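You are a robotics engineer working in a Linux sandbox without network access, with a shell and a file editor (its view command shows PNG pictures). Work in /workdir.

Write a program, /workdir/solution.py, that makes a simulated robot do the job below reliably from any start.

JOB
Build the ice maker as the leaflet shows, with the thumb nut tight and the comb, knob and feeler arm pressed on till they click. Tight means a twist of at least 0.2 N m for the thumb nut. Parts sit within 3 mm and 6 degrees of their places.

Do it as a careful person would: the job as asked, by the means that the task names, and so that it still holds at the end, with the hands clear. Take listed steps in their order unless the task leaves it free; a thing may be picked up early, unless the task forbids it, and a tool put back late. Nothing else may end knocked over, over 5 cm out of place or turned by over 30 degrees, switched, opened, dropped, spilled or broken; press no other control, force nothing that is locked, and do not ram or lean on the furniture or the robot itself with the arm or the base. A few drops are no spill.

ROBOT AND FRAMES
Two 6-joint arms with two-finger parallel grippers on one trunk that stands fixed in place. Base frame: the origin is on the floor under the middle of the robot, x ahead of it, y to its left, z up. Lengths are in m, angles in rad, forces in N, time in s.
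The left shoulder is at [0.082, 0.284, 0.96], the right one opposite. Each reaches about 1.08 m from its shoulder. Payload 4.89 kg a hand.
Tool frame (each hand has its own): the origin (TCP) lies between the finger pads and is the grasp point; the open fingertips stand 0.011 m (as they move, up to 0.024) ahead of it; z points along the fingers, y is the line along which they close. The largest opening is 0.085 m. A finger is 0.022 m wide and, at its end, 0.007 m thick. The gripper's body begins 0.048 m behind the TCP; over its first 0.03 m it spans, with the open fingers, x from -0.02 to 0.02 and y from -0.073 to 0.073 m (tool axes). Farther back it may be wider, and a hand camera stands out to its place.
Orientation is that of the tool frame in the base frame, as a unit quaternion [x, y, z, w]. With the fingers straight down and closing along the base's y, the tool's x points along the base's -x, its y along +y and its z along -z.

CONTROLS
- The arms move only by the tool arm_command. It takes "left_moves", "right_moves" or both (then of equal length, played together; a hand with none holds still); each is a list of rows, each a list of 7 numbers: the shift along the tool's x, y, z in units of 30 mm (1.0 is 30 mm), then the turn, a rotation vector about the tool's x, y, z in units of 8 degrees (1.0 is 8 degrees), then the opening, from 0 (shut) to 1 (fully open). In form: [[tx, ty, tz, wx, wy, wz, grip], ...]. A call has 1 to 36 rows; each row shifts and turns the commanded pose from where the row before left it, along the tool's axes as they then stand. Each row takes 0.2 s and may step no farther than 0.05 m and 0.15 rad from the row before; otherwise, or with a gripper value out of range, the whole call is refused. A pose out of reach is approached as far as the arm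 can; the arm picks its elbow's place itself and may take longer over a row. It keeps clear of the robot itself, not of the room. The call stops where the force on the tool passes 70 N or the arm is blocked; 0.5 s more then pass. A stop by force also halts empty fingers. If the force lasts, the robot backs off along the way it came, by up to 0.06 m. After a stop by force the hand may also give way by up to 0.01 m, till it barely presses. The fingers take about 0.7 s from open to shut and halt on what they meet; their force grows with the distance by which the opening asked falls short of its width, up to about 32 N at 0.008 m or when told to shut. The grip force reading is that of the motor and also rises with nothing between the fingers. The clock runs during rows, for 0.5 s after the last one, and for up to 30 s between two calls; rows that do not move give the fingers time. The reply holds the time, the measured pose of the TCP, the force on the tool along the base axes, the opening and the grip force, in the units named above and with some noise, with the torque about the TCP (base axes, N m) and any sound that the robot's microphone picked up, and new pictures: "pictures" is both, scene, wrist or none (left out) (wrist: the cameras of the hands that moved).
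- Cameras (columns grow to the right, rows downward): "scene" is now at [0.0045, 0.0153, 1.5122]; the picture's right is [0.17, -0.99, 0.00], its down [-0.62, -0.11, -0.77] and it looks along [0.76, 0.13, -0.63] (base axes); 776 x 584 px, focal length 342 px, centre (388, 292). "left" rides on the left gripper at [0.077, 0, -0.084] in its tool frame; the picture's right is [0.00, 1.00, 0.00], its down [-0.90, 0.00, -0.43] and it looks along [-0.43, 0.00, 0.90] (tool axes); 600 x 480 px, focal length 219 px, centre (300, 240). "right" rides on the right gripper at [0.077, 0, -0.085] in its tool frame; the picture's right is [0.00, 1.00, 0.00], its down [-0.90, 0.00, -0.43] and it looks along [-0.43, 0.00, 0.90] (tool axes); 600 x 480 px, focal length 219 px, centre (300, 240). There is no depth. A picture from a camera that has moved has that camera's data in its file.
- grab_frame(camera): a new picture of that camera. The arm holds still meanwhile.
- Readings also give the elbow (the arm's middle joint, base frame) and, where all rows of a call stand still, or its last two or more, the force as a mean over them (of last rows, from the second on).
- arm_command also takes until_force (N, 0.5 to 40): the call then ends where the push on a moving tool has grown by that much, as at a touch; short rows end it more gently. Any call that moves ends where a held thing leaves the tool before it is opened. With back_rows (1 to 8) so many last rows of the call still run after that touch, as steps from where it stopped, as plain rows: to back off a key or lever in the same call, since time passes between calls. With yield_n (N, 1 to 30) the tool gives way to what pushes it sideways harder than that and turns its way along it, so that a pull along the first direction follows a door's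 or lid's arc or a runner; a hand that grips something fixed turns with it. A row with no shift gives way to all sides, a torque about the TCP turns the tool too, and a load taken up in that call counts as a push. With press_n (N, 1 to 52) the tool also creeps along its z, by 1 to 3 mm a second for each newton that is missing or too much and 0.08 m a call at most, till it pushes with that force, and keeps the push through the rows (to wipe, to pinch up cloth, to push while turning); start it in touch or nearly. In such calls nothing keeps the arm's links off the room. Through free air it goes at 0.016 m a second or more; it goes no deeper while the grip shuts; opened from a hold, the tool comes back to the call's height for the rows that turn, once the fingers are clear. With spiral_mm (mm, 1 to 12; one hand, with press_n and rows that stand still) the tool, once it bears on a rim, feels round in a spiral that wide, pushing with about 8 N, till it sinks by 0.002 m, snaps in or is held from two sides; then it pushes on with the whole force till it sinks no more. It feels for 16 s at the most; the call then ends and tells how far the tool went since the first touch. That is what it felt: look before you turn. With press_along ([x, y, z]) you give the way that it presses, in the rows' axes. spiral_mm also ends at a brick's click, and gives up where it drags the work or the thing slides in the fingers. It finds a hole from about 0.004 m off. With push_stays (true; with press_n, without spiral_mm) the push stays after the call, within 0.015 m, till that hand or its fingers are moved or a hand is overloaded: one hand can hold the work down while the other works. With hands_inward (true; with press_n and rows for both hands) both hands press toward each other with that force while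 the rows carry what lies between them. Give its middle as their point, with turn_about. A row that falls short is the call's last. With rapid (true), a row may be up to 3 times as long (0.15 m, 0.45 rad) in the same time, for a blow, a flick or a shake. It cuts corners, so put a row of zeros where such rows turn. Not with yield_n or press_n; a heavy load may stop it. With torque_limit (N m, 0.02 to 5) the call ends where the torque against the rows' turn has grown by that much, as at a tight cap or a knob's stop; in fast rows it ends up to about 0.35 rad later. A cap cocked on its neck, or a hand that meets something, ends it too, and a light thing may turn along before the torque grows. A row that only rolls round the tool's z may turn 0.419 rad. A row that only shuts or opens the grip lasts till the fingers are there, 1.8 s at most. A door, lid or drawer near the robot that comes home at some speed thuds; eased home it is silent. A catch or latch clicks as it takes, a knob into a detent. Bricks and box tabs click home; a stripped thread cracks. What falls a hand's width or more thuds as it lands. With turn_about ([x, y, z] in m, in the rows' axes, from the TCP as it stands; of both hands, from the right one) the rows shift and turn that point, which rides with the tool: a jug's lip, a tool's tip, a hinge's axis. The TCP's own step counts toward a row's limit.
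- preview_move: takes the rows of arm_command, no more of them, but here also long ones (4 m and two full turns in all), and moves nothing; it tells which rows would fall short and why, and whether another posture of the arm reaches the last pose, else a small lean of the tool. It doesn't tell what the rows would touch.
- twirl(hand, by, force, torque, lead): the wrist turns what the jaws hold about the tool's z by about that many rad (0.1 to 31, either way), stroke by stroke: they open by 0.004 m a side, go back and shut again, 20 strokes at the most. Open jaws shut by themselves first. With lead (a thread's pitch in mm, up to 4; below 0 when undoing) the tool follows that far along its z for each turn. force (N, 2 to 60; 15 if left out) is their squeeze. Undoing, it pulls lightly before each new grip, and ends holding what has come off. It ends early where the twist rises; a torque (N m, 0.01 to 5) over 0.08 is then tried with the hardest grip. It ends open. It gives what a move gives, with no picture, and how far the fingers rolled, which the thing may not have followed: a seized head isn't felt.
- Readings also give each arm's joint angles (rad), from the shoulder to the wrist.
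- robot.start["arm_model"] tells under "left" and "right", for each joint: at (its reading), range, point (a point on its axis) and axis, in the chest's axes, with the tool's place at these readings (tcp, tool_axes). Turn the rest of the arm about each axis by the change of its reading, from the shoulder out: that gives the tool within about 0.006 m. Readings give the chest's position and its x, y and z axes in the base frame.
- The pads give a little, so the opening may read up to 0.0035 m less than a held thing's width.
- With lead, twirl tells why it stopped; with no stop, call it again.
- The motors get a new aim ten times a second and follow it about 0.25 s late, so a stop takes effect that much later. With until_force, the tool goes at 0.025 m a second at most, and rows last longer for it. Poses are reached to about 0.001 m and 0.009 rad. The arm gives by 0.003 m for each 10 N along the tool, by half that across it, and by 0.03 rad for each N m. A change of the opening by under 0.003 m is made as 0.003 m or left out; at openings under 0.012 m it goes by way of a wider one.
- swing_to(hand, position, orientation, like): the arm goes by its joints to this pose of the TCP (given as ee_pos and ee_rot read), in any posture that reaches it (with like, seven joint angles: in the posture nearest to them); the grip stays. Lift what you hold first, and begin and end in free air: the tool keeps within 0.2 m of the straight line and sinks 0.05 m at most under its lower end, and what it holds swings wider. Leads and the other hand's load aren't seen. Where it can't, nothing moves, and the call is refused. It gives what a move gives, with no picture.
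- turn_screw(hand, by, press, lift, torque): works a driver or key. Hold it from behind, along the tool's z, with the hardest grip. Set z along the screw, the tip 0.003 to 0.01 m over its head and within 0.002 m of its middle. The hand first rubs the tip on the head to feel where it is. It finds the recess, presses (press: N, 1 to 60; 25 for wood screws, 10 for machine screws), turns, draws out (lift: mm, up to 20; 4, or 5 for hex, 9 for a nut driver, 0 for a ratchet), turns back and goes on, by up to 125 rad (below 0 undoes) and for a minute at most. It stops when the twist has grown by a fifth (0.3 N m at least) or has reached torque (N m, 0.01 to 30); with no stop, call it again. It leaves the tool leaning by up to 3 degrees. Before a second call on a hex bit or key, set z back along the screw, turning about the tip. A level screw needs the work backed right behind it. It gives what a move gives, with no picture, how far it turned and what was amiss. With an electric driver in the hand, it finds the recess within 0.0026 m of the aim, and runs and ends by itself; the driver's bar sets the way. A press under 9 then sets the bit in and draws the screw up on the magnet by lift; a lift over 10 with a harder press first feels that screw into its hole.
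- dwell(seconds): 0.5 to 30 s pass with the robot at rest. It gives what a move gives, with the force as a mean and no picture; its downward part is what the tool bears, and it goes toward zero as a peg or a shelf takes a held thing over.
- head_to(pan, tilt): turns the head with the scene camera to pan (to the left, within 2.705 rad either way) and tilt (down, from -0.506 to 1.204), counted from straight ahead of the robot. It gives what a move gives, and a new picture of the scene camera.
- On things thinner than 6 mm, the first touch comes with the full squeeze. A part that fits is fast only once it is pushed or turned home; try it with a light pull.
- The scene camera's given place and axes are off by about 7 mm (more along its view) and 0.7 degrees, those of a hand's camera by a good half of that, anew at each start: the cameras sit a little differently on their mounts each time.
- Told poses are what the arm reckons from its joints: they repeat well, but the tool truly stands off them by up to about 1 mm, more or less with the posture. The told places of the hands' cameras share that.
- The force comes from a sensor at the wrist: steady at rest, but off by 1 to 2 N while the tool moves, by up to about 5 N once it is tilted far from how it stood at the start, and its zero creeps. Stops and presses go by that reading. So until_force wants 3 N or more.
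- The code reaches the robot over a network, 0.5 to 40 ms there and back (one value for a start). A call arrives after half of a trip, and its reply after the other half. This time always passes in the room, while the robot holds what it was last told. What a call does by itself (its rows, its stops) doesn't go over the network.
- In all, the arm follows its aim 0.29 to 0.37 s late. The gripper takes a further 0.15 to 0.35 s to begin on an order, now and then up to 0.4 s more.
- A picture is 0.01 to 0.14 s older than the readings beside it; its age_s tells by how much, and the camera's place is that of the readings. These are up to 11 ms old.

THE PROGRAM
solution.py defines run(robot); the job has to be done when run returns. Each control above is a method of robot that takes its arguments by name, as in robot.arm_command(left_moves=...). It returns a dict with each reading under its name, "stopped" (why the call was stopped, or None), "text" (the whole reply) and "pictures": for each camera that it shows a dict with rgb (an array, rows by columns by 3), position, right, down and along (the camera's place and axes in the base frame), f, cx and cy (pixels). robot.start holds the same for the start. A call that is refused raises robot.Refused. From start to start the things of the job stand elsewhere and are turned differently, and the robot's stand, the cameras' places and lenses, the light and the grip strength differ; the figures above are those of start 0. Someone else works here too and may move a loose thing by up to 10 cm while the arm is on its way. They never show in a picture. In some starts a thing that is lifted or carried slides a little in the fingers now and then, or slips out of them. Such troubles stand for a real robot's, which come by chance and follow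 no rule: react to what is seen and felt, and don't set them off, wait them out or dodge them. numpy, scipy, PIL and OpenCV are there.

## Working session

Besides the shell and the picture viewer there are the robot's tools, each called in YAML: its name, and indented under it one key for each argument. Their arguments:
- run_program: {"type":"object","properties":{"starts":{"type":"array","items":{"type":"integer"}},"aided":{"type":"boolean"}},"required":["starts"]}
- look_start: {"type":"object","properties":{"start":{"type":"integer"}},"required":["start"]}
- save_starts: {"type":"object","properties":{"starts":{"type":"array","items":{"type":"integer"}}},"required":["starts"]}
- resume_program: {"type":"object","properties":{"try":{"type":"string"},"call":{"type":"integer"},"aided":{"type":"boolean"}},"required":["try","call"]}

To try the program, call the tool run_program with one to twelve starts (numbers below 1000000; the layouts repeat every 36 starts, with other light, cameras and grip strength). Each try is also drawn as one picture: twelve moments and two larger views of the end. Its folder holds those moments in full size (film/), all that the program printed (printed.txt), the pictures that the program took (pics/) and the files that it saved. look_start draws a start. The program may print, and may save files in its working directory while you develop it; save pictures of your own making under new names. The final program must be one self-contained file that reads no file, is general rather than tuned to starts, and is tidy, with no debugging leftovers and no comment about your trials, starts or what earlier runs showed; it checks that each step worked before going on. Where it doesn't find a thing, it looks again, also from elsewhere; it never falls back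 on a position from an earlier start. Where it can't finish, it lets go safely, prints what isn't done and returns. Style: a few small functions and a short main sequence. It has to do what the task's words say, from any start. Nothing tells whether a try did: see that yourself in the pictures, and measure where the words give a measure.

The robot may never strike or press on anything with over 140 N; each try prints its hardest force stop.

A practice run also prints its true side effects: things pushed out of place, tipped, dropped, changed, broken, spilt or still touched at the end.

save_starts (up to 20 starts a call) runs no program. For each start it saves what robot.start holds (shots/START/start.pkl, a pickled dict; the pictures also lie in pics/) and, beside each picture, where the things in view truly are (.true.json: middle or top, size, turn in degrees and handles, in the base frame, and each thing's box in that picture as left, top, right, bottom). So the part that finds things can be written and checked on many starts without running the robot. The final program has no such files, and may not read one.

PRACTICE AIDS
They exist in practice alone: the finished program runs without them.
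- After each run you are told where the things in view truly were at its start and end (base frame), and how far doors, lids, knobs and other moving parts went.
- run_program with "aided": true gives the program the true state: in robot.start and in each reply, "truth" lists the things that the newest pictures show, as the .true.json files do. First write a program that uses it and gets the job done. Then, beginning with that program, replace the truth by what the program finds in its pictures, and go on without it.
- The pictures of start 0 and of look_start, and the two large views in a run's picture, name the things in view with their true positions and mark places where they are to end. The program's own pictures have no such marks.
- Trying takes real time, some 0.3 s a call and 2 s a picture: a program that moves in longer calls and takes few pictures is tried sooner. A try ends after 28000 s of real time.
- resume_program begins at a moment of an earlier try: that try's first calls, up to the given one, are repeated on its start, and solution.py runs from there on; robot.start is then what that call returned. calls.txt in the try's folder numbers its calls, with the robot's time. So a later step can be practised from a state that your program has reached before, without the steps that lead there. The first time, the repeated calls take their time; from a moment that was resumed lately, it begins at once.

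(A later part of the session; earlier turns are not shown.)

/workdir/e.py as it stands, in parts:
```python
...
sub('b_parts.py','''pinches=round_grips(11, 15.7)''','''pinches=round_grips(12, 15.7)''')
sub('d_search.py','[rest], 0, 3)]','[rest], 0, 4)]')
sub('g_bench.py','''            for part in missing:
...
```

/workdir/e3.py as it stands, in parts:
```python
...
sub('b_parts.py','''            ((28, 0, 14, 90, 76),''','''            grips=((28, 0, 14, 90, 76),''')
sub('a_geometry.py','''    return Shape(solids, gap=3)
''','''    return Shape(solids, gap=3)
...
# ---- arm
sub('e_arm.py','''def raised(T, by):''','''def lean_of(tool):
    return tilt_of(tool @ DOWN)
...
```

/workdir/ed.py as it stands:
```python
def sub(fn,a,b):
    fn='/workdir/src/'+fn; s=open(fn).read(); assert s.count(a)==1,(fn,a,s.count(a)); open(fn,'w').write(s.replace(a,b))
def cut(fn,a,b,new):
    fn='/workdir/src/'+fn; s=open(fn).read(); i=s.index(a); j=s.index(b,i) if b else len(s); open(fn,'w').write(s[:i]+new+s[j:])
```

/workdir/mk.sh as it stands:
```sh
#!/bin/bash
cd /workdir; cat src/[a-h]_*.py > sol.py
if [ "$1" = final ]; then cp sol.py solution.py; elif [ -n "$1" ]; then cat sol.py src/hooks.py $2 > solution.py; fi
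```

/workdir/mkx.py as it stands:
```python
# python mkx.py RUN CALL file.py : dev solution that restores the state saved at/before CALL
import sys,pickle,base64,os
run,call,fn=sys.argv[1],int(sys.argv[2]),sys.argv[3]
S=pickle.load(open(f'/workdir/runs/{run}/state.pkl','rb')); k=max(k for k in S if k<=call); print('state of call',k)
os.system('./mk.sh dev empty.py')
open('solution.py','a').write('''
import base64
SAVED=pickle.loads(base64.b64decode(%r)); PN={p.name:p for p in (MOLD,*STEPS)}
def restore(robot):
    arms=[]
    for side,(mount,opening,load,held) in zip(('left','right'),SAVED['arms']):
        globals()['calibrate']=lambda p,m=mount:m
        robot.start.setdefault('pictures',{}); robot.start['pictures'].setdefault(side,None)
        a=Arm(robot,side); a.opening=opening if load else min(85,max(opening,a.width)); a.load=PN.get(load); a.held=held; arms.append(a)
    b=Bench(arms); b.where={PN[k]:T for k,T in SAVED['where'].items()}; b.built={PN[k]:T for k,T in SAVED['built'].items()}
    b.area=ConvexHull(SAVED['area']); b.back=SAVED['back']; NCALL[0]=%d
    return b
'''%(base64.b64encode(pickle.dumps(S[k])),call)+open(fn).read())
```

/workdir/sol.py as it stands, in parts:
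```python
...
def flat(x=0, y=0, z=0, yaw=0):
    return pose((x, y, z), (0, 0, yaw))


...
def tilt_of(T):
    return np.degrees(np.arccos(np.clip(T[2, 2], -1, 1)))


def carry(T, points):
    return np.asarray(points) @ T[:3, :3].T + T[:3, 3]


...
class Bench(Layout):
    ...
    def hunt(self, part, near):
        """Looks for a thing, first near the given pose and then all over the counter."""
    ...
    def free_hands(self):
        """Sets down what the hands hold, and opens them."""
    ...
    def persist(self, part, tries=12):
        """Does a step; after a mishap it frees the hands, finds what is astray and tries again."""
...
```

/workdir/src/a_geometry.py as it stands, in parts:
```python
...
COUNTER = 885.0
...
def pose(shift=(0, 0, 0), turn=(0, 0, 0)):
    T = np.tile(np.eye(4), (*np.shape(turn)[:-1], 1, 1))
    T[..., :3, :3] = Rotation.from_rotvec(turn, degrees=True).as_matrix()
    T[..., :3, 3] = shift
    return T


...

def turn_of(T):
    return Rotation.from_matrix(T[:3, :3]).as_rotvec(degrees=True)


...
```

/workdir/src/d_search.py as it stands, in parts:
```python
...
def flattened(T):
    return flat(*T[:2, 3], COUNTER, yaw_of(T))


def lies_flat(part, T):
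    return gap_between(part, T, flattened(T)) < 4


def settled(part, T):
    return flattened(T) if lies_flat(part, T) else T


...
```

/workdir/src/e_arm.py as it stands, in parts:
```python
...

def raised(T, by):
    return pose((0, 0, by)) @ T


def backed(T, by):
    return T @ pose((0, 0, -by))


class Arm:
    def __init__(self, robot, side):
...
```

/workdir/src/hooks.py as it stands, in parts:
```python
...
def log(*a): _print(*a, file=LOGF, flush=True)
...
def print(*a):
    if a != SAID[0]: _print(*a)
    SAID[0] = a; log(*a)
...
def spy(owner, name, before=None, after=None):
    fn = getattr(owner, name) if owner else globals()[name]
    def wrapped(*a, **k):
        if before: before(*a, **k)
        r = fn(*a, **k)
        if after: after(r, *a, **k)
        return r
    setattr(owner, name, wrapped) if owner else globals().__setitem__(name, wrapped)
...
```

```bash
cd /workdir && for r in 033_start0 033_start27 033_start4 033_start9; do echo "-- $r"; ./lg $r 150 | grep "DROP\|==hunt\|TRUTH\|FAILED" | uniq | cut -c1-130| head -42; done
```

```text
-- 033_start0
DROP fill cup [777.21 231.06 984.1   -0.07   0.07 -96.97]
==hunt 60 fill cup [777.21 231.06 984.1   -0.07   0.07 -96.97]
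  TRUTH fill cup [0.758, 0.214, 0.954] tilt 0 | found (array([758., 213., 954.]), 0)
DROP stripper comb [746.42 134.52 986.42  -0.24  -0.13 -90.46]
==hunt 129 stripper comb [746.42 134.52 986.42  -0.24  -0.13 -90.46]
  TRUTH stripper comb [0.71, 0.217, 0.893] tilt 180 | found (array([710., 216., 893.]), 180)
==hunt 164 stripper comb [716.51 211.64 901.96 -89.52 156.08  -0.35]
  TRUTH stripper comb [0.713, 0.215, 0.893] tilt 180 | found (array([713., 215., 893.]), 180)
==hunt 195 stripper comb [720.05 210.21 901.84 -89.34 156.17  -0.39]
  TRUTH stripper comb [0.717, 0.214, 0.893] tilt 180 | found (array([717., 214., 893.]), 180)
==hunt 228 stripper comb [724.27 209.11 901.86 -89.26 156.16  -0.32]
  TRUTH stripper comb [0.719, 0.211, 0.893] tilt 180 | found (array([719., 211., 893.]), 180)
FAILED stripper comb enough
DROP head cover [784.78 -53.3  985.4   -0.03   0.39 -83.93]
==hunt 337 head cover [784.78 -53.3  985.4   -0.03   0.39 -83.93]
  TRUTH head cover [0.802, -0.174, 0.912] tilt 90 | found (array([ 802., -174.,  912.]), 90)
DROP thumb nut [796.14  -2.16 984.8   -0.11   0.11  -0.12]
==hunt 428 thumb nut [796.14  -2.16 984.8   -0.11   0.11  -0.12]
  TRUTH thumb nut [0.764, -0.046, 0.897] tilt 90 | found (array([763., -47., 898.]), 90)
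DROP size knob [775.87  15.79 985.2   -0.23   0.02  -0.57]
==hunt 545 size knob [775.87  15.79 985.2   -0.23   0.02  -0.57]
  TRUTH size knob [0.779, -0.138, 0.896] tilt 87 | found (array([ 779., -139.,  896.]), 90)
DROP feeler arm [718.    39.7  984.42   0.13   0.13 -90.4 ]
==hunt 624 feeler arm [718.    39.7  984.42   0.13   0.13 -90.4 ]
  TRUTH feeler arm [0.607, 0.15, 0.893] tilt 90 | found (array([607., 150., 893.]), 90)
-- 033_start27
DROP ejector rake [773.96 147.96 984.1   -0.19   0.22 -76.1 ]
==hunt 29 ejector rake [773.96 147.96 984.1   -0.19   0.22 -76.1 ]
  TRUTH ejector rake [0.755, 0.14, 0.926] tilt 77 | found (array([755., 139., 926.]), 77)
==hunt 63 ejector rake [683.04 174.07 929.14  -0.34  -0.18 112.8 ]
  TRUTH ejector rake [0.672, 0.187, 0.9] tilt 0 | found (array([673., 186., 900.]), 0)
DROP fill cup [ 811.8   263.77  984.9     0.14    0.   -122.87]
==hunt 115 fill cup [ 811.8   263.77  984.9     0.14    0.   -122.87]
  TRUTH fill cup [0.869, 0.166, 0.908] tilt 180 | found (array([869., 165., 907.]), 180)
==hunt 180 fill cup [838.37 324.14 904.03  89.64  -9.46  -9.46]
  TRUTH fill cup [0.84, 0.301, 0.904] tilt 90 | found (array([840., 300., 904.]), 90)
==hunt 211 fill cup [838.37 324.16 903.75  89.62  -9.44  -9.46]
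  TRUTH fill cup [0.84, 0.301, 0.904] tilt 90 | found (array([841., 300., 903.]), 90)
==hunt 241 fill cup [838.31 324.29 903.5   89.63  -9.46  -9.4 ]
  TRUTH fill cup [0.84, 0.301, 0.904] tilt 90 | found (array([840., 300., 904.]), 90)
FAILED fill cup enough
==hunt 355 drive module [ 738.03 -104.38  885.     -0.02   -0.01   77.42]
  TRUTH drive module [0.668, -0.138, 0.91] tilt 0 | found (array([ 668., -137.,  910.]), 0)
DROP drive module [746.02 -37.86 985.3   -0.23  -0.04 -29.59]
==hunt 389 drive module [746.02 -37.86 985.3   -0.23  -0.04 -29.59]
  TRUTH drive module [0.888, -0.115, 0.905] tilt 90 | found (array([ 889., -115.,  904.]), 90)
==hunt 429 drive module [ 892.92 -140.96  904.44   22.79 -115.03 -114.89]
  TRUTH drive module [0.888, -0.115, 0.905] tilt 90 | found (array([ 889., -115.,  905.]), 90)
==hunt 464 drive module [ 892.72 -141.26  904.5    22.29 -115.32 -115.23]
  TRUTH drive module [0.888, -0.115, 0.905] tilt 90 | found (array([ 889., -115.,  905.]), 90)
FAILED drive module enough
DROP head cover [776.23 -58.96 984.7    0.11  -0.09 -85.76]
==hunt 520 head cover [776.23 -58.96 984.7    0.11  -0.09 -85.76]
  TRUTH head cover [0.73, -0.051, 0.935] tilt 95 | found (array([731., -51., 935.]), 85)
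==hunt 578 head cover [ 760.59  -80.96 1061.57  -70.74  -69.71   68.11]
  TRUTH head cover [0.731, -0.085, 0.937] tilt 90 | found (array([732., -85., 937.]), 90)
FAILED thumb nut the mold is out of reach
FAILED size knob the mold is out of reach
-- 033_start4
DROP head cover [ 817.33 -149.56  985.     -0.14   -0.03  -85.41]
==hunt 178 head cover [ 817.33 -149.56  985.     -0.14   -0.03  -85.41]
  TRUTH head cover [0.846, -0.169, 0.912] tilt 90 | found (array([ 846., -169.,  912.]), 90)
FAILED head cover the head cover does not go in
DROP thumb nut [847.86 -78.25 984.    -0.11   0.02   0.46]
==hunt 868 thumb nut [847.86 -78.25 984.    -0.11   0.02   0.46]
==hunt 915 thumb nut [ 731.53 -180.57  897.29 -112.59  -26.42 -112.59]
  TRUTH thumb nut [0.739, -0.178, 0.897] tilt 90 | found (array([ 739., -177.,  897.]), 90)
DROP size knob [797.86 -74.38 985.    -0.11  -0.33  22.78]
==hunt 1005 size knob [797.86 -74.38 985.    -0.11  -0.33  22.78]
  TRUTH size knob [0.74, -0.099, 0.896] tilt 90 | found (array([740., -99., 896.]), 90)
FAILED size knob the size knob does not go in
-- 033_start9
DROP fill cup [784.04 237.17 984.7    0.23   0.11 -14.25]
==hunt 78 fill cup [784.04 237.17 984.7    0.23   0.11 -14.25]
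  TRUTH fill cup [0.787, 0.249, 0.908] tilt 0 | found (array([788., 249., 908.]), 0)
DROP head cover [793.49 -41.35 983.7   -0.45  -0.09 -90.34]
==hunt 216 head cover [793.49 -41.35 983.7   -0.45  -0.09 -90.34]
  TRUTH head cover [0.754, -0.205, 0.905] tilt 180 | found (array([ 754., -205.,  905.]), 180)
DROP size knob [784.16 -39.01 984.9    0.02   0.11  25.44]
==hunt 347 size knob [784.16 -39.01 984.9    0.02   0.11  25.44]
  TRUTH size knob [0.652, -0.105, 0.896] tilt 90 | found (array([ 652., -105.,  896.]), 90)
```

```bash
cd /workdir && cat > rs <<'E'
#!/bin/bash
# rs RUN CALL PART : resume build that hunts for PART and fits it
cd /workdir; cat > x6.py <<EOF
def told(r,self,part,near):
    t=LAST[0].get('truth'); t=t['things'] if isinstance(t,dict) else t or []
    for x in t:
        if x['name'].endswith(part.name): log('  TRUTH',x['name'],x['centre'],'tilt',x.get('tilt'),'| found',None if part not in self.where else (carry(self.where[part],part.shape.middle).round(),round(tilt_of(self.where[part]))))
spy(Bench,'hunt',after=told)
def run(robot):
    b=restore(robot); b.free_hands()
    try:
        b.hunt($3,flat($4,$5,885)); b.persist($3,5)
    except Mishap as e: print('FAILED',e)
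EOF
python mkx.py $1 $2 x6.py
E
chmod +x rs; ./rs 033_start0 129 COMB 746 134
```

```text
state of call 129
```

resume_program:
  try: "033_start0"
  call: 129
  aided: true

```text
start 0: the program ran to its end; ended at 741 s after 113 calls; force stops 0; side effects: none; picture: runs/046_start0/film.png
truly, at the start (base frame, m): ejector rake middle [0.716, 0.378, 0.9], turned 158.0 degrees; fill cup middle [0.636, 0.039, 0.908], turned 102.0 degrees; mold thermostat middle [0.841, 0.334, 0.893], turned 44.0 degrees; drive module middle [0.853, -0.094, 0.91], turned 21.0 degrees; head cover middle [0.782, -0.269, 0.905], turned -66.0 degrees; stripper comb middle [0.718, 0.553, 0.893], turned -129.0 degrees; thumb nut middle [0.659, -0.107, 0.893], turned 66.0 degrees; size knob middle [0.76, -0.059, 0.892], turned -51.0 degrees; feeler arm middle [0.663, 0.171, 0.894], turned -92.0 degrees
truly, at the end (base frame, m): ejector rake middle [0.785, 0.129, 0.934], turned -90.0 degrees; fill cup middle [0.785, 0.231, 0.928], turned -90.0 degrees; mold thermostat middle [0.841, 0.334, 0.893], turned 44.0 degrees; drive module middle [0.853, -0.094, 0.91], turned 21.0 degrees; head cover middle [0.782, -0.269, 0.905], turned -66.0 degrees; stripper comb middle [0.759, 0.135, 0.922], turned -90.0 degrees; thumb nut middle [0.659, -0.107, 0.893], turned 66.0 degrees; size knob middle [0.76, -0.059, 0.892], turned -51.0 degrees; feeler arm middle [0.661, 0.17, 0.894], turned -92.0 degrees; ice mold middle [0.774, 0.121, 0.926], turned -90.0 degrees; leaflet middle [1.027, 0.103, 1.018], turned -95.0 degrees; bread roll middle [0.95, 0.44, 0.908]; start relay middle [0.943, -0.551, 1.025], turned -90.0 degrees; door switch middle [0.939, -0.554, 0.966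], turned -89.0 degrees
truly, parts that move: relay drawer slides from 0 (shut) to 110 (open) mm: 0 at the start, 0 to 0 on the way, 0 at the end; door switch drawer slides from 0 (shut) to 110 (open) mm: 0 at the start, 0 to 0 on the way, 0 at the end; union drawer slides from 0 (shut) to 110 (open) mm: 0 at the start, 0 to 0 on the way, 0 at the end; overload drawer slides from 0 (shut) to 110 (open) mm: -0 at the start, -0 to -0 on the way, -0 at the end; sandwich press switch turns from -7 (shut) to 7 (open) degrees: -7 at the start, -7 to -7 on the way, -7 at the end
Trouble: the stripper comb cannot be taken as it lies.
```

```bash
cd /workdir && ./lg 046_start0 170 | head -70; ./rs 033_start27 115 CUP 811 263
```

```text
==free_hands 129
==hunt 131 stripper comb [746. 134. 885.   0.   0.   0.]
 detect stripper comb 18 (array([ 717.75,  211.45,  901.55,   89.31, -156.15,   -0.37]), 180)
 in_seat stripper comb 0.27 3
 detect stripper comb 20 (array([717.37, 211.49, 901.66, -89.23, 156.2 ,  -0.35]), 180)
  TRUTH stripper comb [0.71, 0.217, 0.893] tilt 180 | found (array([710., 216., 893.]), 180)
==put_in 149 stripper comb
==shift 149 stripper comb [784.8  134.59 884.87  -0.02  -0.02 -90.08]
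Trouble: the stripper comb cannot be taken as it lies.
==free_hands 149
==hunt 151 stripper comb [717.37 211.49 901.66 -89.23 156.2   -0.35]
 detect stripper comb 21 (array([717.34, 211.59, 901.97, -89.21, 156.21,  -0.24]), 180)
 in_seat stripper comb 0.28 3
 detect stripper comb 18 (array([717.1 , 211.6 , 901.76, -89.23, 156.18,  -0.37]), 180)
  TRUTH stripper comb [0.71, 0.217, 0.893] tilt 180 | found (array([709., 216., 893.]), 180)
==put_in 169 stripper comb
==shift 169 stripper comb [784.8  134.59 884.87  -0.02  -0.02 -90.08]
==pick 169 stripper comb ('left', 370, array([ 0.  , 18.3 , -4.33,  0.  ,  0.  , 90.  ]))
 sight stripper comb 0.81 d [-0.01 -0.02  0.01  0.02  0.   -0.07] [717.13 211.6  901.75 -89.32 156.12  -0.39]
 sight stripper comb 0.77 d [ 0.15 -0.19  0.05  0.02  0.02  0.09] [717.22 211.38 901.69 -89.2  156.2   -0.44]
==set_down 176 left [700.11 312.01 899.47 125.    -0.56  -0.29]
 held stripper comb 0.71 d [ 0.12  0.    0.43  0.13  0.09 -0.17] [ 700.29  311.84 1029.19  124.77   -0.56   -0.41]
 lowered stripper comb -0.78 [ 0.21 -0.88  0.09 -0.24 -0.07  0.03]
 detect stripper comb 13 (array([700.73, 319.08, 890.29,  90.02,  -0.49,  -0.46]), 90)
==shift 191 stripper comb [784.8  134.59 884.87  -0.02  -0.02 -90.08]
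==pick 191 stripper comb ('left', 402, array([  0.  ,  38.92,  24.58,  97.52, -97.52,  45.48]))
 sight stripper comb 0.8 d [ 0.29 -0.02 -0.19  0.02 -0.13  0.  ] [701.02 319.27 890.27  90.04  -0.6   -0.56]
 sight stripper comb 0.88 d [-0.3   0.1   0.02  0.02  0.17  0.03] [700.72 319.25 890.36  90.07  -0.49  -0.4 ]
==set_down 199 left [699.91 311.05 885.     0.     0.    -0.61]
 held stripper comb 0.84 d [ 0.29 -0.03 -0.27  0.01 -0.16 -0.15] [ 699.48  311.02 1015.59    0.22   -0.24   -0.96]
 lowered stripper comb -1.13 [-0.19  0.34 -1.13 -0.06  0.19  0.13]
 detect stripper comb 27 (array([699.86, 312.08, 884.28,   0.  ,  -0.04,  -0.49]), 0)
==pick 214 stripper comb ('left', 0, array([  -0.  ,   18.3 ,   32.73, -127.28,  127.28,    0.  ]))
 sight stripper comb 0.86 d [ 0.02 -0.35 -0.05 -0.01  0.   -0.08] [699.88 311.74 884.95  -0.01   0.    -0.56]
 sight stripper comb 0.88 d [ 0.21  0.01 -0.21 -0.01  0.    0.03] [700.09 311.75 884.74  -0.02   0.    -0.53]
==insert 221 left
 held stripper comb 0.87 d [ 0.06  0.    0.51  0.04 -0.03  0.21] [748.66 134.35 984.15  -0.11  -0.32 -90.26]
 sight mold 0.75 d [-0.08  0.47 -0.24 -0.03  0.07 -0.14] [785.28 134.67 884.63   0.01   0.06 -90.22]
 held stripper comb 0.87 d [ 0.05  0.01 -0.09  0.05 -0.12  0.06] [749.16 135.03 926.44   0.23   0.07 -90.82]
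 sight mold 0.74 d [-0.05  0.2   0.06  0.04 -0.05 -0.01] [785.48 134.72 884.68  -0.01  -0.01 -90.23]
 lowered stripper comb 0.55 [ 0.29  0.    0.55  0.15 -0.19  0.08]
 sight mold 0.74 d [ 0.15 -0.13  0.03 -0.01  0.03 -0.02] [785.35 134.57 884.71   0.01   0.03 -90.25]
 in_seat stripper comb 0.92 1
==press 231 stripper comb
 sight mold 0.76 d [-0.02 -0.18 -0.24 -0.02  0.01  0.07] [785.17 134.59 884.47   0.     0.05 -90.18]
 lowered None 1.26 [ 0.01 -0.06 -1.26  0.26  0.08  0.16]
 sight mold 0.75 d [ 0.19  0.28  0.13  0.02 -0.02 -0.02] [785.45 134.4  884.6    0.     0.01 -90.2 ]
 in_seat stripper comb 0.95 1
state of call 115
```

resume_program:
  try: "033_start27"
  call: 115
  aided: true

```text
start 27: the program ran to its end; ended at 700 s after 87 calls; force stops 0; side effects: none; picture: runs/047_start27/film.png
truly, at the start (base frame, m): ejector rake middle [0.645, 0.296, 0.9], turned 80.0 degrees; fill cup middle [0.846, 0.308, 0.908], turned -175.0 degrees; mold thermostat middle [0.87, 0.173, 0.893], turned -179.0 degrees; drive module middle [0.737, -0.109, 0.91], turned 77.0 degrees; head cover middle [0.753, -0.251, 0.905], turned -75.0 degrees; stripper comb middle [0.713, 0.47, 0.893], turned -102.0 degrees; thumb nut middle [0.684, -0.07, 0.893], turned -179.0 degrees; size knob middle [0.866, -0.042, 0.892], turned -11.0 degrees; feeler arm middle [0.617, 0.058, 0.894], turned 32.0 degrees; ice mold middle [0.774, 0.12, 0.926], turned -90.0 degrees
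truly, at the end (base frame, m): ejector rake middle [0.786, 0.129, 0.934], turned -90.0 degrees; fill cup middle [0.785, 0.23, 0.928], turned -90.0 degrees; mold thermostat middle [0.874, 0.163, 0.893], turned 170.0 degrees; drive module middle [0.737, -0.109, 0.91], turned 77.0 degrees; head cover middle [0.753, -0.251, 0.905], turned -75.0 degrees; stripper comb middle [0.713, 0.47, 0.893], turned -102.0 degrees; thumb nut middle [0.684, -0.07, 0.893], turned -179.0 degrees; size knob middle [0.866, -0.042, 0.892], turned -11.0 degrees; feeler arm middle [0.617, 0.058, 0.894], turned 32.0 degrees; ice mold middle [0.774, 0.12, 0.926], turned -90.0 degrees; leaflet middle [1.011, 0.092, 1.018], turned -90.0 degrees; bread roll middle [0.95, 0.44, 0.908]; bread roll middle [0.87, 0.56, 0.908]; start relay middle [0.943, -0.552, 1.025], turned -90.0 degrees; door switch middle [0.939, -0.554, 0.966], turned -89.0 degrees
truly, parts that move: relay drawer slides from 0 (shut) to 110 (open) mm: 0 at the start, 0 to 0 on the way, 0 at the end; door switch drawer slides from 0 (shut) to 110 (open) mm: 0 at the start, 0 to 0 on the way, 0 at the end; union drawer slides from 0 (shut) to 110 (open) mm: 0 at the start, 0 to 0 on the way, 0 at the end; overload drawer slides from 0 (shut) to 110 (open) mm: -0 at the start, -0 to -0 on the way, -0 at the end; sandwich press switch turns from -7 (shut) to 7 (open) degrees: -7 at the start, -7 to -7 on the way, -7 at the end
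```

```bash
cd /workdir && ./lg 047_start27 170 | head -70
```

```text
==free_hands 115
==hunt 117 fill cup [811. 263. 885.   0.   0.   0.]
 detect fill cup 12 (array([873.34, 159.82, 930.58,  76.31, 162.95,  -0.06]), 180)
 in_seat fill cup 0.22 3
 detect fill cup 4 (array([873.35, 159.75, 930.45,  77.02, 162.65,  -0.06]), 180)
  TRUTH fill cup [0.869, 0.166, 0.908] tilt 180 | found (array([869., 165., 907.]), 180)
==put_in 135 fill cup
==shift 135 fill cup [785.61 134.09 884.9   -0.04  -0.12 -90.16]
==pick 135 fill cup ('left', 389, array([  7.  ,  10.76,  18.06,   7.85,   7.85, -89.75]))
 sight fill cup 0.78 d [-0.15  0.03  0.02 -0.01 -0.   -0.02] [873.46 159.65 930.43  76.98 162.65  -0.04]
 sight fill cup 0.69 d [ 0.09 -0.53  0.01 -0.02  0.01  0.26] [873.   159.38 930.43  77.35 162.48  -0.01]
==set_down 142 left [ 850.    282.59  926.89   12.67 -155.44  -80.92]
 held fill cup 0.61 d [-0.66 -0.06  0.19  0.01 -0.36 -0.06] [ 849.72  283.38 1057.86   14.16 -156.72  -81.55]
 lowered fill cup -0.52 [-0.57 -0.75 -0.16 -0.05  0.32 -0.23]
 detect fill cup 11 (array([ 852.58,  275.55,  903.46,   12.37, -121.17, -121.15]), 90)
==shift 157 fill cup [785.61 134.09 884.9   -0.04  -0.12 -90.16]
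==pick 157 fill cup ('left', 297, array([  7.  ,   7.07,  44.15,  97.52, -97.52,  45.48]))
 sight fill cup 0.6 d [ 0.33  0.01  0.04 -0.01  0.06  0.  ] [ 852.25  275.52  903.47   12.43 -121.14 -121.12]
 sight fill cup 0.67 d [ 0.75  0.19 -0.46 -0.01 -1.21  0.01] [ 851.61  274.91  903.66   11.19 -121.79 -121.79]
==set_down 170 left [ 846.91  301.42  885.     -0.     -0.   -168.36]
 held fill cup 0.71 d [-0.2  -0.36 -0.43 -0.23  0.09 -0.07] [ 853.57  300.32 1017.72   11.7    -2.79 -168.07]
 lowered fill cup 0.58 [ 0.28 -0.01  0.58 -0.03 -0.06 -0.02]
 detect fill cup 26 (array([ 847.85,  301.35,  884.8 ,    0.03,    0.05, -168.43]), 0)
==pick 185 fill cup ('left', 0, array([   0.  ,   -0.  ,   45.37, -180.  ,    0.  ,    0.  ]))
 sight fill cup 0.76 d [0.36 0.11 0.05 0.   0.01 0.05] [ 847.53  301.17  885.05    0.01   -0.   -168.39]
 sight fill cup 0.75 d [-0.32 -0.04 -0.02  0.   -0.01 -0.06] [ 847.84  301.28  885.03   -0.     -0.01 -168.45]
==insert 192 left
 held fill cup 0.61 d [ 0.2  -0.12  0.09 -0.07  0.23  0.01] [785.34 235.92 984.61  -0.14  -0.33 -90.11]
 sight mold 0.78 d [-0.05 -0.19  0.18 -0.06  0.11  0.05] [785.42 134.14 885.08   0.     0.01 -90.11]
 held fill cup 0.66 d [ 0.11 -0.05 -0.15 -0.02  0.02  0.09] [785.98 236.01 926.66  -0.15  -0.33 -90.21]
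 sight mold 0.81 d [-0.31  0.11 -0.05 -0.    0.   -0.11] [785.53 134.45 885.03   0.     0.02 -90.22]
 lowered fill cup -0.39 [ 0.43 -0.06 -0.39 -0.15  0.19  0.2 ]
 sight mold 0.8 d [ 0.27  0.26  0.01  0.01 -0.02  0.12] [785.8  134.18 885.04  -0.01  -0.01 -90.1 ]
 in_seat fill cup 0.75 1
```

```bash
cd /workdir && python - <<'E'
from ed import *
sub('e_arm.py','''def raised(T, by):
    return pose((0, 0, by)) @ T


def backed(T, by):
    return T @ pose((0, 0, -by))


''','')
sub('a_geometry.py','''def turn_of(T):''','''def raised(T, by):
    return pose((0, 0, by)) @ T


def backed(T, by):
    return T @ pose((0, 0, -by))


def turn_of(T):''')
sub('d_search.py','''    return flattened(T) if lies_flat(part, T) else T
''','''    """The pose without the small gap that the pictures leave between the part and the counter."""
    gap = carry(T, part.shape.corners)[:, 2].min() - COUNTER
    return flattened(T) if lies_flat(part, T) else raised(T, -gap * (abs(gap) < 1.2))
''')
E
./rs 033_start27 389 MODULE 746 -37
```

```text
state of call 389
```

resume_program:
  try: "033_start27"
  call: 389
  aided: true

```text
start 27: the program ran to its end; ended at 1576 s after 97 calls; force stops 0; side effects: none; picture: runs/048_start27/film.png
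truly, at the start (base frame, m): ejector rake middle [0.645, 0.296, 0.9], turned 80.0 degrees; fill cup middle [0.846, 0.308, 0.908], turned -175.0 degrees; mold thermostat middle [0.87, 0.173, 0.893], turned -179.0 degrees; drive module middle [0.737, -0.109, 0.91], turned 77.0 degrees; head cover middle [0.753, -0.251, 0.905], turned -75.0 degrees; stripper comb middle [0.713, 0.47, 0.893], turned -102.0 degrees; thumb nut middle [0.684, -0.07, 0.893], turned -179.0 degrees; size knob middle [0.866, -0.042, 0.892], turned -11.0 degrees; feeler arm middle [0.617, 0.058, 0.894], turned 32.0 degrees; ice mold middle [0.774, 0.12, 0.926], turned -90.0 degrees
truly, at the end (base frame, m): ejector rake middle [0.786, 0.129, 0.934], turned -90.0 degrees; fill cup middle [0.84, 0.301, 0.904], turned -12.0 degrees; mold thermostat middle [0.749, 0.019, 0.919], turned 91.0 degrees; drive module middle [0.789, 0.021, 0.936], turned -90.0 degrees; head cover middle [0.753, -0.251, 0.905], turned -75.0 degrees; stripper comb middle [0.759, 0.135, 0.922], turned -90.0 degrees; thumb nut middle [0.684, -0.07, 0.893], turned -179.0 degrees; size knob middle [0.896, 0.002, 0.892], turned -102.0 degrees; feeler arm middle [0.617, 0.058, 0.894], turned 32.0 degrees; ice mold middle [0.774, 0.12, 0.926], turned -90.0 degrees; leaflet middle [1.013, 0.092, 1.018], turned -89.0 degrees; snake plant middle [1.06, -0.25, 1.135], turned 90.0 degrees; bread roll middle [0.87, 0.56, 0.908]
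truly, parts that move: relay drawer slides from 0 (shut) to 110 (open) mm: 0 at the start, 0 to 0 on the way, 0 at the end; door switch drawer slides from 0 (shut) to 110 (open) mm: 0 at the start, 0 to 0 on the way, 0 at the end; union drawer slides from 0 (shut) to 110 (open) mm: 0 at the start, 0 to 0 on the way, 0 at the end; overload drawer slides from 0 (shut) to 110 (open) mm: -0 at the start, -0 to -0 on the way, -0 at the end; sandwich press switch turns from -7 (shut) to 7 (open) degrees: -7 at the start, -7 to -7 on the way, -7 at the end
Trouble: the drive module has slipped out of the fingers.
```

```bash
cd /workdir && ./lg 048_start27 170 | grep -v "sight mold"| head -50; ./rs 033_start4 178 COVER 817 -149
```

```text
==free_hands 389
==hunt 391 drive module [746. -37. 885.   0.   0.   0.]
 detect drive module 13 (array([ 894.01, -139.82,  904.71,   22.61, -115.12, -115.1 ]), 90)
 in_seat drive module -0.08 3
 detect drive module 15 (array([ 894.24, -139.66,  904.53,   22.34, -115.27, -115.24]), 90)
  TRUTH drive module [0.888, -0.115, 0.905] tilt 90 | found (array([ 889., -115.,  905.]), 90)
==put_in 409 drive module
==shift 409 drive module [785.15 134.27 885.06  -0.06  -0.02 -90.1 ]
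==pick 409 drive module ('right', 265, array([ -4.5 ,   7.75,  23.28,  83.74, -83.74,  58.63]))
 sight drive module 0.46 d [ 1.04 -0.02 -0.44  0.01  0.22  0.01] [ 893.44 -140.46  904.69   22.54 -115.15 -115.09]
 sight drive module 0.51 d [-0.23  0.05 -0.34  0.01  0.21 -0.  ] [ 893.78 -140.69  904.74   22.74 -115.04 -114.96]
==set_down 420 right [832.18 -93.06 892.38  18.85  14.18  72.95]
 held drive module 0.74 d [-0.1  -0.04 -0.03  0.03  0.32 -0.11] [ 832.32  -93.57 1022.31   18.8    14.01   72.95]
 lowered drive module -0.97 [ 0.08 -0.62 -0.8  -0.25 -0.13  0.12]
 detect drive module 21 (array([835.73, -93.72, 884.77,  -0.01,  -0.01,  73.4 ]), 0)
==pick 438 drive module ('right', 0, array([  0.  ,   0.  ,  48.09, 127.28, 127.28,  -0.  ]))
 sight drive module 0.72 d [-0.02  0.01 -0.02 -0.01  0.    0.26] [835.71 -93.73 884.98  -0.01  -0.01  73.66]
 sight drive module 0.55 d [-0.14 -0.1   0.    0.01 -0.01 -0.13] [835.77 -93.9  884.99   0.    -0.    73.53]
==insert 445 right
Trouble: the drive module has slipped out of the fingers.
==free_hands 446
==hunt 450 drive module [803.14 -93.3  985.7   -0.1   -0.25  73.56]
 detect drive module 16 (array([846.  , -92.96, 884.92,   0.01,  -0.11,  39.23]), 0)
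 in_seat drive module 0.0 3
 detect drive module 10 (array([846.2 , -92.87, 884.77,  -0.01,  -0.04,  39.19]), 0)
  TRUTH drive module [0.842, -0.096, 0.91] tilt 0 | found (array([843., -96., 910.]), 0)
==put_in 468 drive module
==pick 468 drive module ('right', 0, array([  0.  ,   0.  ,  48.09, 127.28, 127.28,  -0.  ]))
 sight drive module 0.67 d [-0.23  0.14 -0.04 -0.01 -0.    0.14] [845.94 -92.91 884.96  -0.01  -0.01  39.33]
 sight drive module 0.78 d [-0.08 -0.33  0.03  0.01  0.   -0.1 ] [846.09 -93.21 885.    -0.    -0.    39.23]
==insert 475 right
 held drive module 0.76 d [-0.05 -0.03  0.75 -0.01 -0.99  0.04] [789.45  15.68 984.06  -0.8    0.52 -90.26]
 held drive module 0.68 d [ 0.15 -0.01 -0.19  0.04  0.35 -0.01] [789.38  17.14 925.94   0.36   0.21 -90.24]
 lowered drive module -0.82 [ 0.14 -0.37 -0.82 -0.05 -0.15 -0.15]
 in_seat drive module 0.75 1
state of call 178
```

resume_program:
  try: "033_start4"
  call: 178
  aided: true

```text
start 4: the program ran to its end; ended at 730 s after 117 calls; force stops 0; side effects: none; picture: runs/049_start4/film.png
truly, at the start (base frame, m): ejector rake middle [0.667, 0.265, 0.9], turned 105.0 degrees; fill cup middle [0.894, 0.243, 0.908], turned 45.0 degrees; mold thermostat middle [0.833, 0.276, 0.893], turned 53.0 degrees; drive module middle [0.807, -0.201, 0.91], turned 128.0 degrees; head cover middle [0.839, -0.329, 0.905], turned -74.0 degrees; stripper comb middle [0.704, 0.424, 0.893], turned 13.0 degrees; thumb nut middle [0.675, -0.162, 0.893], turned 159.0 degrees; size knob middle [0.687, -0.06, 0.892], turned -59.0 degrees; feeler arm middle [0.665, 0.076, 0.894], turned -56.0 degrees
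truly, at the end (base frame, m): ejector rake middle [0.808, 0.032, 0.934], turned -90.0 degrees; fill cup middle [0.808, 0.133, 0.928], turned -89.0 degrees; mold thermostat middle [0.772, -0.078, 0.919], turned 90.0 degrees; drive module middle [0.813, -0.076, 0.936], turned -90.0 degrees; head cover middle [0.808, -0.078, 0.931], turned -90.0 degrees; stripper comb middle [0.782, 0.038, 0.922], turned -90.0 degrees; thumb nut middle [0.675, -0.162, 0.893], turned 159.0 degrees; size knob middle [0.687, -0.06, 0.892], turned -59.0 degrees; feeler arm middle [0.665, 0.076, 0.894], turned -56.0 degrees; ice mold middle [0.797, 0.023, 0.926], turned -90.0 degrees; leaflet middle [1.048, 0.002, 1.018], turned -91.0 degrees; snake plant middle [1.11, -0.35, 1.135], turned 90.0 degrees; bread roll middle [0.92, 0.46, 0.908]
truly, parts that move: sandwich press switch turns from -7 (shut) to 7 (open) degrees: -7 at the start, -7 to -7 on the way, -7 at the end; relay drawer slides from 0 (shut) to 110 (open) mm: 0 at the start, 0 to 0 on the way, 0 at the end; door switch drawer slides from 0 (shut) to 110 (open) mm: 0 at the start, 0 to 0 on the way, 0 at the end; union drawer slides from 0 (shut) to 110 (open) mm: 0 at the start, 0 to 0 on the way, 0 at the end; overload drawer slides from 0 (shut) to 110 (open) mm: -0 at the start, -0 to -0 on the way, -0 at the end
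```

```bash
cd /workdir && ./lg 049_start4 170 | grep -v "sight mold"| head -50
```

```text
==free_hands 178
==hunt 180 head cover [ 817. -149.  885.    0.    0.    0.]
 detect head cover 18 (array([ 838.67, -149.93,  912.04,   53.37,   78.16,  -53.31]), 90)
 in_seat head cover 0.13 3
 detect head cover 8 (array([ 838.64, -149.95,  911.73,   84.93,  -57.73,   84.64]), 90)
  TRUTH head cover [0.846, -0.169, 0.912] tilt 90 | found (array([ 846., -169.,  912.]), 90)
==put_in 198 head cover
==shift 198 head cover [808.17  38.07 884.58  -0.03  -0.04 -89.86]
==pick 198 head cover ('right', 265, array([ 30.03,  53.42,  20.2 , -45.48, -97.52,  97.52]))
 sight head cover 0.67 d [ 0.04 -0.14  0.02 -0.15  0.    0.03] [ 838.77 -149.92  912.22   84.81  -57.84   84.55]
 sight head cover 0.57 d [-0.12 -0.39  0.2  -0.18  0.    0.02] [ 839.21 -149.97  912.09   84.67  -57.97   84.44]
==set_down 205 right [ 860.14 -159.41  937.     70.07  -68.04  -68.04]
 held head cover 0.77 d [ 0.25 -0.19  0.68  0.07  0.05 -0.11] [ 859.44 -159.25 1066.63   70.23  -68.33  -67.93]
 lowered head cover -0.36 [-0.51 -0.36  0.21  0.29 -0.07 -0.34]
 detect head cover 8 (array([ 819.89, -160.67,  936.85,  -70.28,   67.87,  -67.93]), 90)
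==shift 226 head cover [808.17  38.07 884.58  -0.03  -0.04 -89.86]
==pick 226 head cover ('right', 265, array([ -0.  , -45.91,  22.  , -69.28,  69.28,  69.28]))
 sight head cover 0.8 d [-0.03  0.09 -0.03 -0.    0.15 -0.  ] [ 819.85 -160.64  936.99  -70.21   67.98  -68.04]
 sight head cover 0.79 d [ 0.32  0.04  0.13  0.04 -0.24 -0.  ] [ 819.99 -160.96  936.95  -70.29   67.77  -67.89]
==set_down 239 right [ 838.67 -139.89  937.08   -4.27  125.44 -125.35]
 held head cover 0.8 d [-0.11 -0.05  1.03  0.14  0.14  0.1 ] [ 839.28 -139.59 1035.69   -4.64  125.46 -125.7 ]
 lowered head cover -0.58 [ 0.42  0.58  0.02 -0.15  0.09 -0.29]
 detect head cover 7 (array([ 837.91, -139.91,  936.39,   -3.83,  125.36, -125.6 ]), 90)
==shift 255 head cover [808.17  38.07 884.58  -0.03  -0.04 -89.86]
==pick 255 head cover ('right', 265, array([  -0.  ,  -42.01,   30.36, -104.09,  104.09,   37.89]))
 sight head cover 0.79 d [ 0.02  0.04  0.18 -0.05  0.   -0.02] [ 837.9  -140.09  936.97   -3.84  125.43 -125.55]
 sight head cover 0.72 d [ 0.14  0.02 -0.15 -0.03  0.01 -0.01] [ 837.75 -139.95  936.95   -3.84  125.47 -125.53]
==set_down 262 right [ 840.   -180.    885.      0.      0.    -86.48]
 held head cover 0.67 d [ 0.17 -0.01  2.91  0.08  4.93 -0.06] [ 841.06 -180.56 1010.12   -4.37    3.84  -86.5 ]
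 lowered head cover 0.12 [-0.21 -0.57  0.12  0.23  0.09 -0.1 ]
 detect head cover 8 (array([ 837.15, -181.36,  884.49,   -0.05,   -0.17,  -86.79]), 0)
==pick 277 head cover ('right', 0, array([  -0.  ,   -0.  ,   42.91, -127.28,  127.28,    0.  ]))
 sight head cover 0.96 d [ 0.13 -0.37 -0.06  0.01 -0.01 -0.03] [ 836.8  -181.51  884.94    0.     -0.01  -86.82]
 sight head cover 0.95 d [ 0.03  0.11 -0.07 -0.01 -0.    0.01] [ 836.91 -181.54  884.87   -0.     -0.01  -86.8 ]
==insert 284 right
 held head cover 0.88 d [-0.05  0.02  0.69  0.01 -0.15  0.11] [807.93 -77.29 983.61   0.1   -0.52 -89.86]
 held head cover 0.89 d [-0.01 -0.01 -0.01  0.02 -0.04  0.  ] [808.35 -77.97 973.32   0.03   0.2  -89.87]
 lowered head cover -1.11 [ 0.23 -0.44 -1.11  0.18 -0.06 -0.01]
 in_seat head cover 0.91 1
```

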